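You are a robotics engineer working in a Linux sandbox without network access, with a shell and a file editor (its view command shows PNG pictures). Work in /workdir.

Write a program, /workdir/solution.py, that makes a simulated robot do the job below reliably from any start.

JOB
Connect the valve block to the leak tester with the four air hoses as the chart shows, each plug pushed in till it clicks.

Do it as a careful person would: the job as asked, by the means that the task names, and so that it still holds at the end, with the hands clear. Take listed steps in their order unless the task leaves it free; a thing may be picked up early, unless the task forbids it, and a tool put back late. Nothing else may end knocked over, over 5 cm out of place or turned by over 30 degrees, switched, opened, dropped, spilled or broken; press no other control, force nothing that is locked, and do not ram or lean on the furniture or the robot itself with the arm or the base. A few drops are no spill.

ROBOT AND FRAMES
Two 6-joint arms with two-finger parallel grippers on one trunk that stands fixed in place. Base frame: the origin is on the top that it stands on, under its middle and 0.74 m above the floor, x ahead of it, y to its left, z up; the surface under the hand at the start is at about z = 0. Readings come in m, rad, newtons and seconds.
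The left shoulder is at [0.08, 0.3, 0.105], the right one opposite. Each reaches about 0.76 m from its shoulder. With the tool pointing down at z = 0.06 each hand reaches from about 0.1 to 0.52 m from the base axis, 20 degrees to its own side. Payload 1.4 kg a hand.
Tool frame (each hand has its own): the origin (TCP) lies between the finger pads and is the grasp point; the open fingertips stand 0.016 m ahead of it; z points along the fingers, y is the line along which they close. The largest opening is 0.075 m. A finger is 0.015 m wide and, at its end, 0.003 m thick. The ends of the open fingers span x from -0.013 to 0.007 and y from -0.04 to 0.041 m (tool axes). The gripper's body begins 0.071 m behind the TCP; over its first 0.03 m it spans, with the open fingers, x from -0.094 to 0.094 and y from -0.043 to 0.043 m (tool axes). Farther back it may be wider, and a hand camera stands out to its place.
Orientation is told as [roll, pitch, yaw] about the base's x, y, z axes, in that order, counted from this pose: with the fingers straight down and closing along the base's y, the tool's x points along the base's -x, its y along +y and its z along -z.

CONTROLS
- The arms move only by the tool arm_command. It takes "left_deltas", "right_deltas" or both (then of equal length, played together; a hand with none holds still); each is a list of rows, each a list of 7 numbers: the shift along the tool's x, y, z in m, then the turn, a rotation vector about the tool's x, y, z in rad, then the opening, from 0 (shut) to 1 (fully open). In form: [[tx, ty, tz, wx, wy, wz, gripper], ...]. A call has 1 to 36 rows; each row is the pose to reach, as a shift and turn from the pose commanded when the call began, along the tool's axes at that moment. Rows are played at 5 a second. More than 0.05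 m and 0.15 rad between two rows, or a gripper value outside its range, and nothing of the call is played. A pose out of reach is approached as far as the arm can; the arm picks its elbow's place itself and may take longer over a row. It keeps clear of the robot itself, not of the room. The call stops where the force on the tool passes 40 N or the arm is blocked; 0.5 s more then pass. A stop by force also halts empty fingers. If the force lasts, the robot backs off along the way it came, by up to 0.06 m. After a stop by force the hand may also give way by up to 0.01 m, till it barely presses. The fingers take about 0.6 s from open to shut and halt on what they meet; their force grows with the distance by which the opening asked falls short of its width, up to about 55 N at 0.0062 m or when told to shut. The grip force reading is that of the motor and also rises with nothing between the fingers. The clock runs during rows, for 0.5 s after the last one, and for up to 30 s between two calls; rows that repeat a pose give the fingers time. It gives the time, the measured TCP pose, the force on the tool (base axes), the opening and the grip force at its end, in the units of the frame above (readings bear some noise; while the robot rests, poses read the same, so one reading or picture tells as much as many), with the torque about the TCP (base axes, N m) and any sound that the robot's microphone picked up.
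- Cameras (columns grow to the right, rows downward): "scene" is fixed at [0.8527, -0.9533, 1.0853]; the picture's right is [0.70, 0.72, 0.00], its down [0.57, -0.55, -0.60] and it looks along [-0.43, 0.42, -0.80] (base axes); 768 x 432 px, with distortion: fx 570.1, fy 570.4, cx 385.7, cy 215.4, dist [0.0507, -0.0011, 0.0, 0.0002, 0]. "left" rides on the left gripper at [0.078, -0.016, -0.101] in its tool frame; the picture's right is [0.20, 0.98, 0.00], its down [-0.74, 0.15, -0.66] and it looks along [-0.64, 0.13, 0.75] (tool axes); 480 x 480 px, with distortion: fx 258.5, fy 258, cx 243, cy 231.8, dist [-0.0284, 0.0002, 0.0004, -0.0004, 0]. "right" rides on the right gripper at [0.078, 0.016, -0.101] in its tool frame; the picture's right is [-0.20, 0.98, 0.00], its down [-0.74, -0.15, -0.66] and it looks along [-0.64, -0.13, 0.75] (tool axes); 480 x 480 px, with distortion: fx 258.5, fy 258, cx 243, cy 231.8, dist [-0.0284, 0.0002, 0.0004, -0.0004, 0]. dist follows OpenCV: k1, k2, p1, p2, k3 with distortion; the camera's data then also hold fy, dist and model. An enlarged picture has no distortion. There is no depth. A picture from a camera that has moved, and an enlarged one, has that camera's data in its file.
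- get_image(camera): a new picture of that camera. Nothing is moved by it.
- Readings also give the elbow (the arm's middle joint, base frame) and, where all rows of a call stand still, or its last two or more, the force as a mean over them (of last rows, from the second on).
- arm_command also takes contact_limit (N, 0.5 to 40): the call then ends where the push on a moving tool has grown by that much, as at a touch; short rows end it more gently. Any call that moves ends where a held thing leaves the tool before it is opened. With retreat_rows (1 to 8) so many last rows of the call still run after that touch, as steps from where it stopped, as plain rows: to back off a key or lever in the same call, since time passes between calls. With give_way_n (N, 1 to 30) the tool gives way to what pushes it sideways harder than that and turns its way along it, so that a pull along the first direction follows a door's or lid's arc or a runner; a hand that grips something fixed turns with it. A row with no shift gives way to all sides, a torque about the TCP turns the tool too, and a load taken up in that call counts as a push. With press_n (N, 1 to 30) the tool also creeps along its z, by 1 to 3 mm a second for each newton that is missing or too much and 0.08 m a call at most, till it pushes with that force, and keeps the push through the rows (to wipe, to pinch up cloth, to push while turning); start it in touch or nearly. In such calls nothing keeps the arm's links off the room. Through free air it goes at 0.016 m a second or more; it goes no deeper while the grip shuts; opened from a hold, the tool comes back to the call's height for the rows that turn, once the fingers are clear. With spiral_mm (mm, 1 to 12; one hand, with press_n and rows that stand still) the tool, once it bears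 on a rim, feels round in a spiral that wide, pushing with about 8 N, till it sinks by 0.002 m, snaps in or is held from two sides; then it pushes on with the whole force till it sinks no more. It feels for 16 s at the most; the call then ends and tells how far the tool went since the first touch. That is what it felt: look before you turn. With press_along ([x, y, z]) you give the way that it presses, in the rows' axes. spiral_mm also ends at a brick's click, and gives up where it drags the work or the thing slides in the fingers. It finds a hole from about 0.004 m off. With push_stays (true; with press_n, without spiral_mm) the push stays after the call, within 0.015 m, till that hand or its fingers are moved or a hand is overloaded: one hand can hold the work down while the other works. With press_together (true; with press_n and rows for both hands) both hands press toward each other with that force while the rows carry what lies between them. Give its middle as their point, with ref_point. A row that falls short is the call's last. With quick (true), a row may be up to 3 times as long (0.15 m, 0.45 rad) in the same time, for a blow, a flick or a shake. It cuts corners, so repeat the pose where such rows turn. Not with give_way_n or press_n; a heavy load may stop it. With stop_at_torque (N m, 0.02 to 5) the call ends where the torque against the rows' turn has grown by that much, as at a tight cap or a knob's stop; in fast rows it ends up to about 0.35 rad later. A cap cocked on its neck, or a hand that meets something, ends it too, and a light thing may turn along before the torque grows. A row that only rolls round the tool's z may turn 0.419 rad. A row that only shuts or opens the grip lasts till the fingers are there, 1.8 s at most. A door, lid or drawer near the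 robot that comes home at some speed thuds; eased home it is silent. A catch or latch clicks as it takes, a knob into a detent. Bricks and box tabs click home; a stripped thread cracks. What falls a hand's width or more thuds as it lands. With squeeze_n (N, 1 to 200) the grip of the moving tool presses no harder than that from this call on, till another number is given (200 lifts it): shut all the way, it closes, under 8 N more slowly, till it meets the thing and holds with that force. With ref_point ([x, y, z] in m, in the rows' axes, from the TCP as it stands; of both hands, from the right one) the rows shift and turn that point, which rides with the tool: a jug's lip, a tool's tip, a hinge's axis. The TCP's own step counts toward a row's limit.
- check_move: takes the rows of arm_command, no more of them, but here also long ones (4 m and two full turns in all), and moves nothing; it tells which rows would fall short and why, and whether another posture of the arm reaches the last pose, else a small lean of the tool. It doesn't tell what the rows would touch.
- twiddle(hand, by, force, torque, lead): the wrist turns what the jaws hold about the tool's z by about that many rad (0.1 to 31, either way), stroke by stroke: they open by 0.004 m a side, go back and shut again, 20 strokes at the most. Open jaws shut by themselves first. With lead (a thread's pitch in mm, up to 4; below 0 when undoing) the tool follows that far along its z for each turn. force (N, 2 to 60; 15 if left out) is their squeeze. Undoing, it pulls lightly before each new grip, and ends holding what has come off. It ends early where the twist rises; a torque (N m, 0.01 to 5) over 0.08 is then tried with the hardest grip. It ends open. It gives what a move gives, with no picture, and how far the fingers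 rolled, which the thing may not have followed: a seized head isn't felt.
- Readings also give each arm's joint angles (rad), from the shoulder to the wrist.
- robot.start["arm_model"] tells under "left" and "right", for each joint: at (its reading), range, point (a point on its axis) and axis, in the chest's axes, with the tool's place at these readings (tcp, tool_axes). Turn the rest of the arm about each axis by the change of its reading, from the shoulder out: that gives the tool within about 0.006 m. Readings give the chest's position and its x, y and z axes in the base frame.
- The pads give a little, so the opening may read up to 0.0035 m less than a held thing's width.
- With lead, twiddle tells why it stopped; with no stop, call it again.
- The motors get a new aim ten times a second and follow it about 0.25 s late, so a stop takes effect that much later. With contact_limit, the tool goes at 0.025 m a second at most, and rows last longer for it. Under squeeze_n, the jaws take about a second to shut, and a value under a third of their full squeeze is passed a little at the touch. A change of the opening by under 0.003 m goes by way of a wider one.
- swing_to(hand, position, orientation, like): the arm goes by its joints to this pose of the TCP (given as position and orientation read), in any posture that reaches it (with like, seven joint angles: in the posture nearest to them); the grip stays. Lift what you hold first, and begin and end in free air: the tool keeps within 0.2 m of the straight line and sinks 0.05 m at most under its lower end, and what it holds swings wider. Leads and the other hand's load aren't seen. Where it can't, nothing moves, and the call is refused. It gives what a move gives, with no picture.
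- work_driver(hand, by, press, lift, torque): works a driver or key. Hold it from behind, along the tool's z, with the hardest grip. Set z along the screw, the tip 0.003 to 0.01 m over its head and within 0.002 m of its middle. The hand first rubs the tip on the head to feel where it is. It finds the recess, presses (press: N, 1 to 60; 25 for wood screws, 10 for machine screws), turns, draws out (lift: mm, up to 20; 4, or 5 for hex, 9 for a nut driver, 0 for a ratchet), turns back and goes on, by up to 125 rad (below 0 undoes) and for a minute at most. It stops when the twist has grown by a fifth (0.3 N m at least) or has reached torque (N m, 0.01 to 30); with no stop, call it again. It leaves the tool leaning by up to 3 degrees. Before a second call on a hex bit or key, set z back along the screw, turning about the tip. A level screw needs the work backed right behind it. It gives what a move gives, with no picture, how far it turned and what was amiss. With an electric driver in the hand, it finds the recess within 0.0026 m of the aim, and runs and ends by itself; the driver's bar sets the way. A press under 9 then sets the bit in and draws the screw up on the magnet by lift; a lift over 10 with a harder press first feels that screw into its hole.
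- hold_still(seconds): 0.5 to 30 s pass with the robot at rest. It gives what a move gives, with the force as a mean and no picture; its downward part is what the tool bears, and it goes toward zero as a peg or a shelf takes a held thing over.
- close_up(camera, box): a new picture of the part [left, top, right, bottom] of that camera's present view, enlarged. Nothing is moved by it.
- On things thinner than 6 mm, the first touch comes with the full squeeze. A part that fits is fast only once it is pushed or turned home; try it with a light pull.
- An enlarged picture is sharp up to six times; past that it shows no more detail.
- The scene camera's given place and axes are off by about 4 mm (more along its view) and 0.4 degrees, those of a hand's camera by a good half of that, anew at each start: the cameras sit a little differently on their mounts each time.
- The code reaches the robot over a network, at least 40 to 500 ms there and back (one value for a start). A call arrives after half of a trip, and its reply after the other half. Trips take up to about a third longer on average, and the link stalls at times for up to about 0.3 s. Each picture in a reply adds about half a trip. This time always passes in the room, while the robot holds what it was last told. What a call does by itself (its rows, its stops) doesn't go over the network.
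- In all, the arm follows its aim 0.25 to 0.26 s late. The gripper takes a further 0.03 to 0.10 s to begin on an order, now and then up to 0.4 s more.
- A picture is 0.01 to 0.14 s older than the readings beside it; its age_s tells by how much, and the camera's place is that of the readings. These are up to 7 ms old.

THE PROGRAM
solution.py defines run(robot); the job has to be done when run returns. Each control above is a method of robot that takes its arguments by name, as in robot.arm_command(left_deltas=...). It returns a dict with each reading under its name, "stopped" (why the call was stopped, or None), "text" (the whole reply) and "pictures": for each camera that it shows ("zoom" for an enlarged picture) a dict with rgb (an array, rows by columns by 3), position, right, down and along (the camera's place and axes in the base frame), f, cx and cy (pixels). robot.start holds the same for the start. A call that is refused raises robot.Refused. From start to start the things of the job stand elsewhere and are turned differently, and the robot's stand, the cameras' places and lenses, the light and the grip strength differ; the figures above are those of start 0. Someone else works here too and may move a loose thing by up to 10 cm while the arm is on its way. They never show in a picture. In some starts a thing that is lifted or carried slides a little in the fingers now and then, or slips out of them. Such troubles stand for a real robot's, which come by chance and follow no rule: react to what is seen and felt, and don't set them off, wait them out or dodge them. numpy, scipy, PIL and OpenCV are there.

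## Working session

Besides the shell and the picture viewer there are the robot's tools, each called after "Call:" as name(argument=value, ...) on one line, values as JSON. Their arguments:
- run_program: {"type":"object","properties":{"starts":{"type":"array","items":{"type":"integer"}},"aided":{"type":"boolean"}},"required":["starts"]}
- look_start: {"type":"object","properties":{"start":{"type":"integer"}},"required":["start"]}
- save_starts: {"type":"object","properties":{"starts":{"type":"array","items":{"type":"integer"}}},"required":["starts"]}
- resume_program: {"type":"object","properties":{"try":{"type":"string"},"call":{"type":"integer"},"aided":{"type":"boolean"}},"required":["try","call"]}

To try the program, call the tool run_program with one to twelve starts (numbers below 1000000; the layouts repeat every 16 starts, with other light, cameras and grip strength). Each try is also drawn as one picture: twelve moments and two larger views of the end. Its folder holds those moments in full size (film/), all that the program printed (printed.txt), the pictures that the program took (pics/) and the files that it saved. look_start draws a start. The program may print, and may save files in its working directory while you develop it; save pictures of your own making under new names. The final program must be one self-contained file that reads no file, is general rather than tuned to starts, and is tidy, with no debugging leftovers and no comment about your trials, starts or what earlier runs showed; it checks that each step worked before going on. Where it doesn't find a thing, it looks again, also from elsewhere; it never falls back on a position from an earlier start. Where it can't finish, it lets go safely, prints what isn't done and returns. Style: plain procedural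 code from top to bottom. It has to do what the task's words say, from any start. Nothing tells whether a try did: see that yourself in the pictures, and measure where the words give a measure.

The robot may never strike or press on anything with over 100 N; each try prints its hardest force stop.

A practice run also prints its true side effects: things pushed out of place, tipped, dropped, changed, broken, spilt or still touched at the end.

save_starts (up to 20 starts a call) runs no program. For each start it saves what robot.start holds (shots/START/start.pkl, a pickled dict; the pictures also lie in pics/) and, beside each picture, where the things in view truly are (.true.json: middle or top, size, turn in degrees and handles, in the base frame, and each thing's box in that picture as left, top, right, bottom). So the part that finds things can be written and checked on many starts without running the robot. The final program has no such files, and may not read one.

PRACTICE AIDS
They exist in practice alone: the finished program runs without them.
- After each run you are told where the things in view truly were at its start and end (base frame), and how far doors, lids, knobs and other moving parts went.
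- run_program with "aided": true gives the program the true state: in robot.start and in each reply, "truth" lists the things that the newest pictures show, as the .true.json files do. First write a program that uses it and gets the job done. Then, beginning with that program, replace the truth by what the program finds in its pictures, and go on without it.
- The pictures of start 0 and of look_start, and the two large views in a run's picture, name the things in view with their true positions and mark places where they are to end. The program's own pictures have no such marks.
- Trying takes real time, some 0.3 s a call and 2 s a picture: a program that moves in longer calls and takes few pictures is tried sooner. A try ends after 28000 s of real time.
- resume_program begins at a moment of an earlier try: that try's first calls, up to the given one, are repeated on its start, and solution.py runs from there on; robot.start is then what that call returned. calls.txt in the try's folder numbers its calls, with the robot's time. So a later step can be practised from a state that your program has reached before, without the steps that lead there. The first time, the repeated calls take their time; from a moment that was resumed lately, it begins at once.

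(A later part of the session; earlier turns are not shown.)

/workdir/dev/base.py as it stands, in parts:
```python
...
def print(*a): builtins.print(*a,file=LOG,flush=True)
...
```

```bash
cd /workdir/dev; cat build.sh; ls; ./build.sh dbg.py x.py; wc -l /workdir/solution.py; cat x.py; python3 -c "import ast;ast.parse(open('/workdir/solution.py').read());print('ok')"
```

```text
#!/bin/bash
# build.sh [extra files]: solution.py from the parts
cd /workdir/dev; cat p1_geom.py p2_motion.py p0_labels.py p3_vision.py p4_scene.py p5_plan.py p6_job.py "$@" > ../solution.py; python3 -m py_compile ../solution.py; python3 -m pyflakes ../solution.py 2>/dev/null
T_tester.npy
T_valve.npy
base.py
build.sh
cal.pkl
cal0.py
cal1.py
cal2.py
cands.pkl
dbg.py
e1.py
e2.py
e3.py
e4.py
e5.py
e6.py
e7.py
e8.py
ed.py
film.py
fix1.py
fix10.py
fix11.py
fix12.py
fix13.py
fix14.py
fix15.py
fix16.py
fix17.py
fix18.py
fix2.py
fix3.py
fix4.py
fix5.py
fix6.py
fix7.py
fix8.py
fix9.py
ins.py
kin.py
lab.py
lab_emb.py
layouts.pkl
lib.py
log.txt
mklabels.py
mkres.py
mont.py
old
old_p1.py
old_p2.py
p0_labels.py
p1_geom.py
p2_motion.py
p3_vision.py
p4_scene.py
p5_plan.py
p6_job.py
plug.py
polys.pkl
res.py
rows.pkl
sl.sh
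st.sh
step.sh
t1.py
t10.py
t11.py
t12.py
t13.py
t14.py
t15.py
t16.py
t17.py
t18.py
t19.py
t2.py
t20.py
t21.py
t22.py
t23.py
t24.py
t25.py
t26.py
t27.py
t28.py
t29.py
t3.py
t30.py
t31.py
t32.py
t33.py
t34.py
t35.py
t36.py
t37.py
t38.py
t39.py
t4.py
t40.py
t41.py
t42.py
t43.py
t44.py
t45.py
t46.py
t47.py
t48.py
t49.py
t5.py
t50.py
t51.py
t52.py
t53.py
t54.py
t55.py
t56.py
t57.py
t58.py
t6.py
t60.py
t61.pkl
t61.py
t62.py
t63.py
t7.py
t8.py
t9.py
top.py
tr.py
unitobs.pkl
views.pkl
x.py
x1.py
x2.py
x3.py
x4.py
1978 /workdir/solution.py
MAXSTEPS=30
ok
```

```bash
cd /workdir/dev; diff old/c15/p6_job.py p6_job.py; ls /workdir/runs | tail -5
```

```text
196,197c196,203
< def grip_on_bench(bot, hand, position, R, width):
<     """Lower the hand till its fingers touch the bench, and shut them. Returns whether they hold that width."""
---
> def sunk(bot, hand, position, R, depth):
>     """Joint angles to command so that the hand, which is about at that pose, is lowered by depth."""
>     arm = bot["arm"][hand]
>     return bot["aim"][hand] + inverse(arm, position - UP * depth, R) - inverse(arm, position, R)
> 
> 
> def touch_bench(bot, hand, position, R):
>     """Lower the hand to the pose, and on till its fingers touch the bench. Returns whether nothing stopped it."""
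200d205
<     sinking = inverse(bot["arm"][hand], position - UP * 0.005, R) - inverse(bot["arm"][hand], position, R)
203c208
<         if not play_route(bot, hand, [bot["aim"][hand] + sinking]):
---
>         if not play_route(bot, hand, [sunk(bot, hand, position, R, 0.005)]):
206a212,221
>     return True
> 
> 
> def touch_anew(bot, hand, position, R):
>     """Lift the open fingers off the bench, and set them down at the pose."""
>     return nudge(bot, hand, position + UP * 0.008, R, 0.005) and touch_bench(bot, hand, position, R)
> 
> 
> def grip_on_bench(bot, hand, position, R, width):
>     """Shut the fingers where they stand on the bench. Returns whether they hold that width."""
209c224
<         play(bot, hand, [bot["aim"][hand] + sinking * slant / 0.005], width + 0.005)
---
>         play(bot, hand, [sunk(bot, hand, position, R, slant)], width + 0.005)
245a261,266
>     if not touch_bench(bot, hand, position, R):
>         return False
>     sag, ray = bot["pose"][hand][0][2] - position[2], bot["picture"]["position"] - thing["centre"]
>     nearer = position + ray * sag / ray[2]      # where the thing lies if the camera hung that much lower than it read
>     if sag > 0.005 and way != "haul" and can_reach(bot, hand, nearer, R, grip["opening"]):
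>         return touch_anew(bot, hand, nearer, R) and grip_on_bench(bot, hand, nearer, R, thing["width"])
257c278,279
<         centre = placed(bot["pose"][hand], [ahead - PLUG_BODY / 2, 0, 0.009]) * [1, 1, 0] + UP * PLUG_HEIGHT
---
>         centre = placed(bot["pose"][hand], [ahead - PLUG_BODY / 2, 0, 0.009])
>         sag = UP * (centre[2] - PLUG_HEIGHT)
259c281
<         position = bench_pose(centre, R, RELEASE_OPENING)
---
>         position = bench_pose(centre - sag, R, RELEASE_OPENING) + np.maximum(sag, 0)
267,268c289
<         lifted = nudge(bot, hand, position + UP * 0.008, R, 0.005)
<         if not (lifted and grip_on_bench(bot, hand, position, R, PLUG_WIDTH)):
---
>         if not (touch_anew(bot, hand, position, R) and grip_on_bench(bot, hand, position, R, PLUG_WIDTH)):
355c376,379
<     """Push the plug in till it clicks, and try it with a light pull. Returns whether it is fast."""
---
>     """Push the plug in till it clicks, and try it with a light pull. Returns whether it is fast.
> 
>     A click between two calls is not heard. Without one, the camera must show the plug all the way in.
>     """
366c390
<     if bot["clicks"] == clicks and gap > 0.0012 - PLUG_TIP:      # a click between two calls is not heard
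---
>     if bot["clicks"] == clicks and gap > 0.0008 - PLUG_TIP:
037_start168
037_start169
037_start170
037_start171
039_start164
```

Call:
run_program(starts=[173,174,175,176,177,178,179,180,181,182,183,184], aided=true)

```text
start 173: the program ran to its end; ended at 2091 s after 1122 calls; force stops 0; side effects: none; picture: runs/040_start173/film.png
truly, at the start (base frame, m): blue air hose middle [0.384, -0.198, 0.004]; blue hose plug middle [0.444, -0.498, 0.008], turned -172.0 degrees; blue hose plug middle [0.324, 0.103, 0.008], turned -167.0 degrees; red air hose middle [0.568, -0.38, 0.004]; red hose plug middle [0.552, -0.69, 0.008], turned 178.0 degrees; red hose plug middle [0.586, -0.071, 0.008], turned 179.0 degrees; yellow air hose middle [0.366, -0.277, 0.006]; yellow hose plug middle [0.441, -0.577, 0.008], turned 91.0 degrees; yellow hose plug middle [0.318, 0.028, 0.009], turned 93.0 degrees; green air hose middle [0.385, -0.377, 0.006]; green hose plug middle [0.356, -0.684, 0.009], turned 89.0 degrees; green hose plug middle [0.477, -0.084, 0.008], turned 8.0 degrees; hose chart middle [0.125, -0.701, 0.133], turned 105.0 degrees
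truly, at the end (base frame, m): blue air hose middle [0.449, -0.302, 0.03]; blue hose plug middle [0.325, -0.483, 0.045], turned -96.0 degrees; blue hose plug middle [0.328, -0.162, 0.045], turned 90.0 degrees; red air hose middle [0.472, -0.304, 0.027]; red hose plug middle [0.325, -0.438, 0.045], turned -93.0 degrees; red hose plug middle [0.325, -0.254, 0.045], turned -92.0 degrees; yellow air hose middle [0.461, -0.271, 0.029]; yellow hose plug middle [0.325, -0.392, 0.045], turned 87.0 degrees; yellow hose plug middle [0.325, -0.116, 0.044], turned -91.0 degrees; green air hose middle [0.469, -0.272, 0.031]; green hose plug middle [0.325, -0.347, 0.045], turned 91.0 degrees; green hose plug middle [0.325, -0.208, 0.045], turned -89.0 degrees; hose chart middle [0.125, -0.701, 0.133], turned 105.0 degrees
Not done: the blue hose is not fast in port 3 of the tester.

start 174: the program ran to its end; ended at 626 s after 455 calls; force stops 0; side effects: none; picture: runs/040_start174/film.png
truly, at the start (base frame, m): blue air hose middle [0.45, -0.304, 0.004]; blue hose plug middle [0.448, -0.614, 0.008], turned -168.0 degrees; blue hose plug middle [0.464, 0.006, 0.008], turned -173.0 degrees; red air hose middle [0.483, -0.442, 0.004]; red hose plug middle [0.47, -0.752, 0.008], turned -164.0 degrees; red hose plug middle [0.485, -0.131, 0.008], turned -170.0 degrees; yellow air hose middle [0.352, -0.274, 0.004]; yellow hose plug middle [0.327, -0.581, 0.008], turned 174.0 degrees; yellow hose plug middle [0.349, 0.036, 0.008], turned -173.0 degrees; green air hose middle [0.512, -0.252, 0.004]; green hose plug middle [0.522, -0.562, 0.008], turned -174.0 degrees; green hose plug middle [0.501, 0.058, 0.008], turned -172.0 degrees; hose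 chart middle [0.014, -0.717, 0.133], turned 103.0 degrees
truly, at the end (base frame, m): blue air hose middle [0.457, -0.342, 0.022]; blue hose plug middle [0.325, -0.484, 0.045], turned 88.0 degrees; blue hose plug middle [0.325, -0.162, 0.045], turned 90.0 degrees; red air hose middle [0.473, -0.333, 0.024]; red hose plug middle [0.325, -0.438, 0.045], turned 90.0 degrees; red hose plug middle [0.325, -0.254, 0.045], turned 54.0 degrees; yellow air hose middle [0.469, -0.283, 0.024]; yellow hose plug middle [0.325, -0.392, 0.045], turned 91.0 degrees; yellow hose plug middle [0.325, -0.116, 0.045], turned 88.0 degrees; green air hose middle [0.479, -0.289, 0.026]; green hose plug middle [0.325, -0.346, 0.045], turned 92.0 degrees; green hose plug middle [0.325, -0.208, 0.045], turned 89.0 degrees
All four hoses are connected.

start 175: the program ran to its end; ended at 719 s after 463 calls; force stops 0; side effects: none; picture: runs/040_start175/film.png
truly, at the start (base frame, m): blue air hose middle [0.415, -0.319, 0.004]; blue hose plug middle [0.391, -0.628, 0.008], turned -169.0 degrees; blue hose plug middle [0.464, -0.013, 0.008], turned -175.0 degrees; red air hose middle [0.521, -0.429, 0.004]; red hose plug middle [0.596, -0.729, 0.008], turned -155.0 degrees; red hose plug middle [0.451, -0.127, 0.008], turned -83.0 degrees; yellow air hose middle [0.36, -0.4, 0.004]; yellow hose plug middle [0.379, -0.708, 0.008], turned -179.0 degrees; yellow hose plug middle [0.34, -0.09, 0.008], turned -174.0 degrees; green air hose middle [0.53, -0.332, 0.005]; green hose plug middle [0.502, -0.638, 0.008], turned 77.0 degrees; green hose plug middle [0.511, -0.024, 0.008], turned -9.0 degrees; hose chart middle [0.018, -0.683, 0.133], turned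 76.0 degrees
truly, at the end (base frame, m): blue air hose middle [0.467, -0.308, 0.022]; blue hose plug middle [0.325, -0.484, 0.045], turned 91.0 degrees; blue hose plug middle [0.325, -0.162, 0.045], turned 89.0 degrees; red air hose middle [0.474, -0.313, 0.025]; red hose plug middle [0.325, -0.438, 0.045], turned 94.0 degrees; red hose plug middle [0.325, -0.254, 0.045], turned 88.0 degrees; yellow air hose middle [0.467, -0.266, 0.021]; yellow hose plug middle [0.325, -0.392, 0.045], turned -90.0 degrees; yellow hose plug middle [0.325, -0.116, 0.045], turned 92.0 degrees; green air hose middle [0.483, -0.276, 0.025]; green hose plug middle [0.325, -0.346, 0.045], turned -97.0 degrees; green hose plug middle [0.325, -0.208, 0.045], turned 90.0 degrees; hose chart middle [0.018, -0.683, 0.133], turned 76.0 degrees
All four hoses are connected.

start 176: the program ran to its end; ended at 547 s after 460 calls; force stops 0; side effects: none; picture: runs/040_start176/film.png
truly, at the start (base frame, m): blue air hose middle [0.467, -0.223, 0.004]; blue hose plug middle [0.424, -0.528, 0.008], turned 178.0 degrees; blue hose plug middle [0.462, 0.086, 0.008], turned -157.0 degrees; red air hose middle [0.433, -0.186, 0.005]; red hose plug middle [0.512, -0.483, 0.008], turned 41.0 degrees; red hose plug middle [0.392, 0.119, 0.008], turned -171.0 degrees; yellow air hose middle [0.335, -0.406, 0.004]; yellow hose plug middle [0.319, -0.715, 0.008], turned -179.0 degrees; yellow hose plug middle [0.35, -0.096, 0.008], turned -180.0 degrees; green air hose middle [0.529, -0.272, 0.004]; green hose plug middle [0.52, -0.582, 0.008], turned -165.0 degrees; green hose plug middle [0.535, 0.038, 0.008], turned -164.0 degrees; hose chart middle [0.072,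 -0.74, 0.133], turned 83.0 degrees
truly, at the end (base frame, m): blue air hose middle [0.469, -0.321, 0.022]; blue hose plug middle [0.325, -0.484, 0.045], turned -90.0 degrees; blue hose plug middle [0.325, -0.162, 0.045], turned 90.0 degrees; red air hose middle [0.48, -0.332, 0.025]; red hose plug middle [0.325, -0.438, 0.045], turned -90.0 degrees; red hose plug middle [0.325, -0.254, 0.045], turned -91.0 degrees; yellow air hose middle [0.464, -0.292, 0.022]; yellow hose plug middle [0.325, -0.392, 0.045], turned 89.0 degrees; yellow hose plug middle [0.325, -0.116, 0.045], turned 89.0 degrees; green air hose middle [0.482, -0.285, 0.024]; green hose plug middle [0.325, -0.346, 0.045], turned -92.0 degrees; green hose plug middle [0.325, -0.208, 0.045], turned 87.0 degrees
All four hoses are connected.

start 177: the program ran to its end; ended at 643 s after 434 calls; force stops 0; side effects: none; picture: runs/040_start177/film.png
truly, at the start (base frame, m): blue air hose middle [0.379, -0.203, 0.004]; blue hose plug middle [0.369, -0.513, 0.008], turned -179.0 degrees; blue hose plug middle [0.391, 0.106, 0.008], turned -177.0 degrees; red air hose middle [0.485, -0.396, 0.005]; red hose plug middle [0.47, -0.703, 0.008], turned -9.0 degrees; red hose plug middle [0.537, -0.092, 0.008], turned -176.0 degrees; yellow air hose middle [0.414, -0.318, 0.004]; yellow hose plug middle [0.412, -0.627, 0.008], turned -164.0 degrees; yellow hose plug middle [0.467, -0.015, 0.008], turned 71.0 degrees; green air hose middle [0.488, -0.28, 0.004]; green hose plug middle [0.534, -0.586, 0.008], turned -173.0 degrees; green hose plug middle [0.444, 0.025, 0.008], turned -77.0 degrees; hose chart middle [-0.016, -0.663, 0.133], turned 85.0 degrees
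truly, at the end (base frame, m): blue air hose middle [0.468, -0.314, 0.021]; blue hose plug middle [0.325, -0.484, 0.045], turned -90.0 degrees; blue hose plug middle [0.325, -0.162, 0.045], turned 91.0 degrees; red air hose middle [0.478, -0.333, 0.021]; red hose plug middle [0.325, -0.438, 0.045], turned 89.0 degrees; red hose plug middle [0.325, -0.254, 0.045], turned -85.0 degrees; yellow air hose middle [0.47, -0.278, 0.022]; yellow hose plug middle [0.325, -0.392, 0.045], turned -90.0 degrees; yellow hose plug middle [0.325, -0.116, 0.045], turned 90.0 degrees; green air hose middle [0.48, -0.304, 0.027]; green hose plug middle [0.325, -0.346, 0.045], turned 92.0 degrees; green hose plug middle [0.325, -0.208, 0.045], turned 91.0 degrees; hose chart middle [-0.016, -0.663, 0.133], turned 85.0 degrees
All four hoses are connected.

start 178: the program ran to its end; ended at 631 s after 466 calls; force stops 0; side effects: none; picture: runs/040_start178/film.png
truly, at the start (base frame, m): blue air hose middle [0.472, -0.346, 0.004]; blue hose plug middle [0.46, -0.655, 0.008], turned -176.0 degrees; blue hose plug middle [0.472, -0.037, 0.008], turned 178.0 degrees; red air hose middle [0.503, -0.198, 0.005]; red hose plug middle [0.424, -0.498, 0.008], turned 139.0 degrees; red hose plug middle [0.53, 0.108, 0.008], turned -165.0 degrees; yellow air hose middle [0.381, -0.268, 0.004]; yellow hose plug middle [0.398, -0.577, 0.008], turned -173.0 degrees; yellow hose plug middle [0.362, 0.042, 0.008], turned -173.0 degrees; green air hose middle [0.535, -0.135, 0.005]; green hose plug middle [0.579, -0.438, 0.008], turned -171.0 degrees; green hose plug middle [0.418, 0.148, 0.008], turned 19.0 degrees; hose chart middle [-0.011, -0.711, 0.133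], turned 94.0 degrees
truly, at the end (base frame, m): blue air hose middle [0.468, -0.322, 0.021]; blue hose plug middle [0.325, -0.484, 0.045], turned -92.0 degrees; blue hose plug middle [0.325, -0.162, 0.045], turned 91.0 degrees; red air hose middle [0.477, -0.317, 0.026]; red hose plug middle [0.325, -0.438, 0.045], turned -91.0 degrees; red hose plug middle [0.325, -0.254, 0.045], turned -89.0 degrees; yellow air hose middle [0.469, -0.276, 0.023]; yellow hose plug middle [0.325, -0.392, 0.045], turned 89.0 degrees; yellow hose plug middle [0.325, -0.116, 0.045], turned 89.0 degrees; green air hose middle [0.483, -0.282, 0.023]; green hose plug middle [0.325, -0.346, 0.045], turned -92.0 degrees; green hose plug middle [0.325, -0.208, 0.045], turned 87.0 degrees
All four hoses are connected.

start 179: the program ran to its end; ended at 1144 s after 752 calls; force stops 0; side effects: none; picture: runs/040_start179/film.png
truly, at the start (base frame, m): blue air hose middle [0.338, -0.187, 0.004]; blue hose plug middle [0.345, -0.497, 0.008], turned -175.0 degrees; blue hose plug middle [0.332, 0.123, 0.008], turned -173.0 degrees; red air hose middle [0.446, -0.253, 0.005]; red hose plug middle [0.431, -0.561, 0.008], turned -18.0 degrees; red hose plug middle [0.439, 0.056, 0.008], turned -172.0 degrees; yellow air hose middle [0.438, -0.323, 0.007]; yellow hose plug middle [0.48, -0.629, 0.008], turned 6.0 degrees; yellow hose plug middle [0.376, -0.02, 0.008], turned -165.0 degrees; green air hose middle [0.493, -0.167, 0.004]; green hose plug middle [0.504, -0.477, 0.008], turned -174.0 degrees; green hose plug middle [0.481, 0.143, 0.008], turned -172.0 degrees; hose chart middle [0.06, -0.682, 0.133], turned 99.0 degrees
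truly, at the end (base frame, m): blue air hose middle [0.339, -0.241, 0.017]; blue hose plug middle [0.328, -0.499, 0.008], turned -112.0 degrees; blue hose plug middle [0.325, -0.162, 0.045], turned 91.0 degrees; red air hose middle [0.464, -0.295, 0.023]; red hose plug middle [0.325, -0.438, 0.044], turned -97.0 degrees; red hose plug middle [0.325, -0.254, 0.045], turned -89.0 degrees; yellow air hose middle [0.474, -0.267, 0.02]; yellow hose plug middle [0.325, -0.392, 0.045], turned 89.0 degrees; yellow hose plug middle [0.325, -0.116, 0.045], turned -88.0 degrees; green air hose middle [0.481, -0.293, 0.023]; green hose plug middle [0.325, -0.346, 0.045], turned -93.0 degrees; green hose plug middle [0.325, -0.208, 0.045], turned -88.0 degrees; hose chart middle [0.06, -0.682, 0.133], turned 99.0 degrees
Not done: the blue hose is not fast in port FILL of the valve.

start 180: the program ran to its end; ended at 720 s after 470 calls; force stops 0; side effects: none; picture: runs/040_start180/film.png
truly, at the start (base frame, m): blue air hose middle [0.419, -0.246, 0.004]; blue hose plug middle [0.448, -0.554, 0.008], turned -171.0 degrees; blue hose plug middle [0.39, 0.063, 0.008], turned -169.0 degrees; red air hose middle [0.575, -0.341, 0.004]; red hose plug middle [0.58, -0.652, 0.008], turned -178.0 degrees; red hose plug middle [0.572, -0.032, 0.008], turned -177.0 degrees; yellow air hose middle [0.352, -0.441, 0.004]; yellow hose plug middle [0.345, -0.75, 0.008], turned -177.0 degrees; yellow hose plug middle [0.357, -0.13, 0.008], turned -178.0 degrees; green air hose middle [0.481, -0.391, 0.004]; green hose plug middle [0.457, -0.7, 0.008], turned 180.0 degrees; green hose plug middle [0.504, -0.082, 0.008], turned -179.0 degrees; hose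 chart middle [0.084, -0.735, 0.133], turned 93.0 degrees
truly, at the end (base frame, m): blue air hose middle [0.468, -0.314, 0.022]; blue hose plug middle [0.325, -0.484, 0.045], turned -91.0 degrees; blue hose plug middle [0.325, -0.162, 0.045], turned 91.0 degrees; red air hose middle [0.48, -0.327, 0.023]; red hose plug middle [0.325, -0.438, 0.045], turned 91.0 degrees; red hose plug middle [0.325, -0.254, 0.045], turned 90.0 degrees; yellow air hose middle [0.462, -0.278, 0.025]; yellow hose plug middle [0.325, -0.392, 0.045], turned -90.0 degrees; yellow hose plug middle [0.325, -0.116, 0.045], turned 90.0 degrees; green air hose middle [0.482, -0.281, 0.024]; green hose plug middle [0.325, -0.346, 0.045], turned -89.0 degrees; green hose plug middle [0.325, -0.208, 0.045], turned -89.0 degrees
All four hoses are connected.

start 181: the program ran to its end; ended at 676 s after 486 calls; force stops 0; side effects: none; picture: runs/040_start181/film.png
truly, at the start (base frame, m): blue air hose middle [0.35, -0.232, 0.004]; blue hose plug middle [0.341, -0.542, 0.008], turned -178.0 degrees; blue hose plug middle [0.361, 0.078, 0.008], turned -176.0 degrees; red air hose middle [0.58, -0.381, 0.004]; red hose plug middle [0.589, -0.691, 0.008], turned -177.0 degrees; red hose plug middle [0.573, -0.071, 0.008], turned -176.0 degrees; yellow air hose middle [0.391, -0.301, 0.004]; yellow hose plug middle [0.35, -0.608, 0.008], turned 176.0 degrees; yellow hose plug middle [0.431, 0.007, 0.008], turned 176.0 degrees; green air hose middle [0.479, -0.324, 0.004]; green hose plug middle [0.466, -0.633, 0.008], turned -178.0 degrees; green hose plug middle [0.492, -0.014, 0.008], turned -177.0 degrees
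truly, at the end (base frame, m): blue air hose middle [0.461, -0.309, 0.022]; blue hose plug middle [0.325, -0.484, 0.045], turned 90.0 degrees; blue hose plug middle [0.325, -0.161, 0.045], turned 93.0 degrees; red air hose middle [0.478, -0.34, 0.021]; red hose plug middle [0.325, -0.438, 0.045], turned -92.0 degrees; red hose plug middle [0.325, -0.254, 0.045], turned -86.0 degrees; yellow air hose middle [0.475, -0.27, 0.024]; yellow hose plug middle [0.325, -0.392, 0.045], turned 90.0 degrees; yellow hose plug middle [0.325, -0.116, 0.045], turned 89.0 degrees; green air hose middle [0.482, -0.283, 0.024]; green hose plug middle [0.325, -0.346, 0.045], turned -92.0 degrees; green hose plug middle [0.325, -0.208, 0.045], turned -89.0 degrees
All four hoses are connected.

start 182: the program ran to its end; ended at 725 s after 449 calls; force stops 0; side effects: none; picture: runs/040_start182/film.png
truly, at the start (base frame, m): blue air hose middle [0.461, -0.236, 0.004]; blue hose plug middle [0.441, -0.546, 0.008], turned -180.0 degrees; blue hose plug middle [0.482, 0.073, 0.008], turned -177.0 degrees; red air hose middle [0.566, -0.395, 0.004]; red hose plug middle [0.555, -0.705, 0.008], turned 179.0 degrees; red hose plug middle [0.58, -0.086, 0.008], turned 180.0 degrees; yellow air hose middle [0.383, -0.409, 0.008]; yellow hose plug middle [0.414, -0.717, 0.008], turned -172.0 degrees; yellow hose plug middle [0.374, -0.098, 0.008], turned 1.0 degrees; green air hose middle [0.395, -0.388, 0.004]; green hose plug middle [0.335, -0.691, 0.008], turned 175.0 degrees; green hose plug middle [0.434, -0.08, 0.008], turned -169.0 degrees
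truly, at the end (base frame, m): blue air hose middle [0.468, -0.329, 0.021]; blue hose plug middle [0.325, -0.484, 0.045], turned -92.0 degrees; blue hose plug middle [0.325, -0.162, 0.045], turned 90.0 degrees; red air hose middle [0.475, -0.309, 0.028]; red hose plug middle [0.325, -0.438, 0.045], turned -89.0 degrees; red hose plug middle [0.325, -0.254, 0.045], turned -89.0 degrees; yellow air hose middle [0.473, -0.264, 0.026]; yellow hose plug middle [0.325, -0.392, 0.045], turned 90.0 degrees; yellow hose plug middle [0.325, -0.116, 0.045], turned 90.0 degrees; green air hose middle [0.482, -0.292, 0.028]; green hose plug middle [0.325, -0.346, 0.045], turned -86.0 degrees; green hose plug middle [0.325, -0.208, 0.045], turned 90.0 degrees; hose chart middle [0.041, -0.696, 0.133], turned 96.0 degrees
All four hoses are connected.

start 183: the program ran to its end; ended at 687 s after 465 calls; force stops 0; side effects: none; picture: runs/040_start183/film.png
truly, at the start (base frame, m): blue air hose middle [0.351, -0.221, 0.006]; blue hose plug middle [0.343, -0.531, 0.008], turned -178.0 degrees; blue hose plug middle [0.38, 0.088, 0.008], turned -3.0 degrees; red air hose middle [0.578, -0.302, 0.004]; red hose plug middle [0.559, -0.612, 0.008], turned 178.0 degrees; red hose plug middle [0.6, 0.007, 0.008], turned 178.0 degrees; yellow air hose middle [0.388, -0.323, 0.004]; yellow hose plug middle [0.398, -0.631, 0.008], turned -168.0 degrees; yellow hose plug middle [0.335, -0.019, 0.008], turned -103.0 degrees; green air hose middle [0.474, -0.171, 0.004]; green hose plug middle [0.489, -0.48, 0.008], turned -173.0 degrees; green hose plug middle [0.458, 0.139, 0.008], turned -171.0 degrees; hose chart middle [0.048, -0.713, 0.133],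 turned 93.0 degrees
truly, at the end (base frame, m): blue air hose middle [0.47, -0.319, 0.023]; blue hose plug middle [0.325, -0.484, 0.045], turned 90.0 degrees; blue hose plug middle [0.325, -0.162, 0.045], turned 90.0 degrees; red air hose middle [0.476, -0.323, 0.023]; red hose plug middle [0.325, -0.438, 0.045], turned 92.0 degrees; red hose plug middle [0.325, -0.254, 0.045], turned 90.0 degrees; yellow air hose middle [0.457, -0.285, 0.023]; yellow hose plug middle [0.325, -0.392, 0.045], turned -90.0 degrees; yellow hose plug middle [0.325, -0.116, 0.045], turned 90.0 degrees; green air hose middle [0.482, -0.282, 0.024]; green hose plug middle [0.325, -0.346, 0.045], turned -92.0 degrees; green hose plug middle [0.325, -0.208, 0.045], turned 76.0 degrees
All four hoses are connected.

start 184: the program ran to its end; ended at 504 s after 419 calls; force stops 0; side effects: none; picture: runs/040_start184/film.png
truly, at the start (base frame, m): blue air hose middle [0.459, -0.336, 0.005]; blue hose plug middle [0.483, -0.644, 0.008], turned -145.0 degrees; blue hose plug middle [0.465, -0.029, 0.008], turned -179.0 degrees; red air hose middle [0.489, -0.4, 0.005]; red hose plug middle [0.444, -0.705, 0.008], turned 174.0 degrees; red hose plug middle [0.562, -0.101, 0.008], turned -14.0 degrees; yellow air hose middle [0.394, -0.303, 0.004]; yellow hose plug middle [0.388, -0.613, 0.008], turned -177.0 degrees; yellow hose plug middle [0.398, 0.007, 0.008], turned -178.0 degrees; green air hose middle [0.448, -0.338, 0.007]; green hose plug middle [0.427, -0.647, 0.008], turned -3.0 degrees; green hose plug middle [0.502, -0.038, 0.008], turned 150.0 degrees; hose chart middle [-0.009, -0.639, 0.133], turned 79.0 degrees
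truly, at the end (base frame, m): blue air hose middle [0.469, -0.318, 0.023]; blue hose plug middle [0.325, -0.484, 0.045], turned 91.0 degrees; blue hose plug middle [0.325, -0.162, 0.045], turned 90.0 degrees; red air hose middle [0.475, -0.33, 0.026]; red hose plug middle [0.325, -0.438, 0.045], turned -113.0 degrees; red hose plug middle [0.325, -0.254, 0.045], turned -88.0 degrees; yellow air hose middle [0.471, -0.277, 0.022]; yellow hose plug middle [0.325, -0.392, 0.045], turned 90.0 degrees; yellow hose plug middle [0.325, -0.116, 0.045], turned 90.0 degrees; green air hose middle [0.48, -0.293, 0.024]; green hose plug middle [0.325, -0.346, 0.045], turned -92.0 degrees; green hose plug middle [0.325, -0.208, 0.045], turned 90.0 degrees; hose chart middle [-0.009, -0.639, 0.133], turned 79.0 degrees
All four hoses are connected.
```

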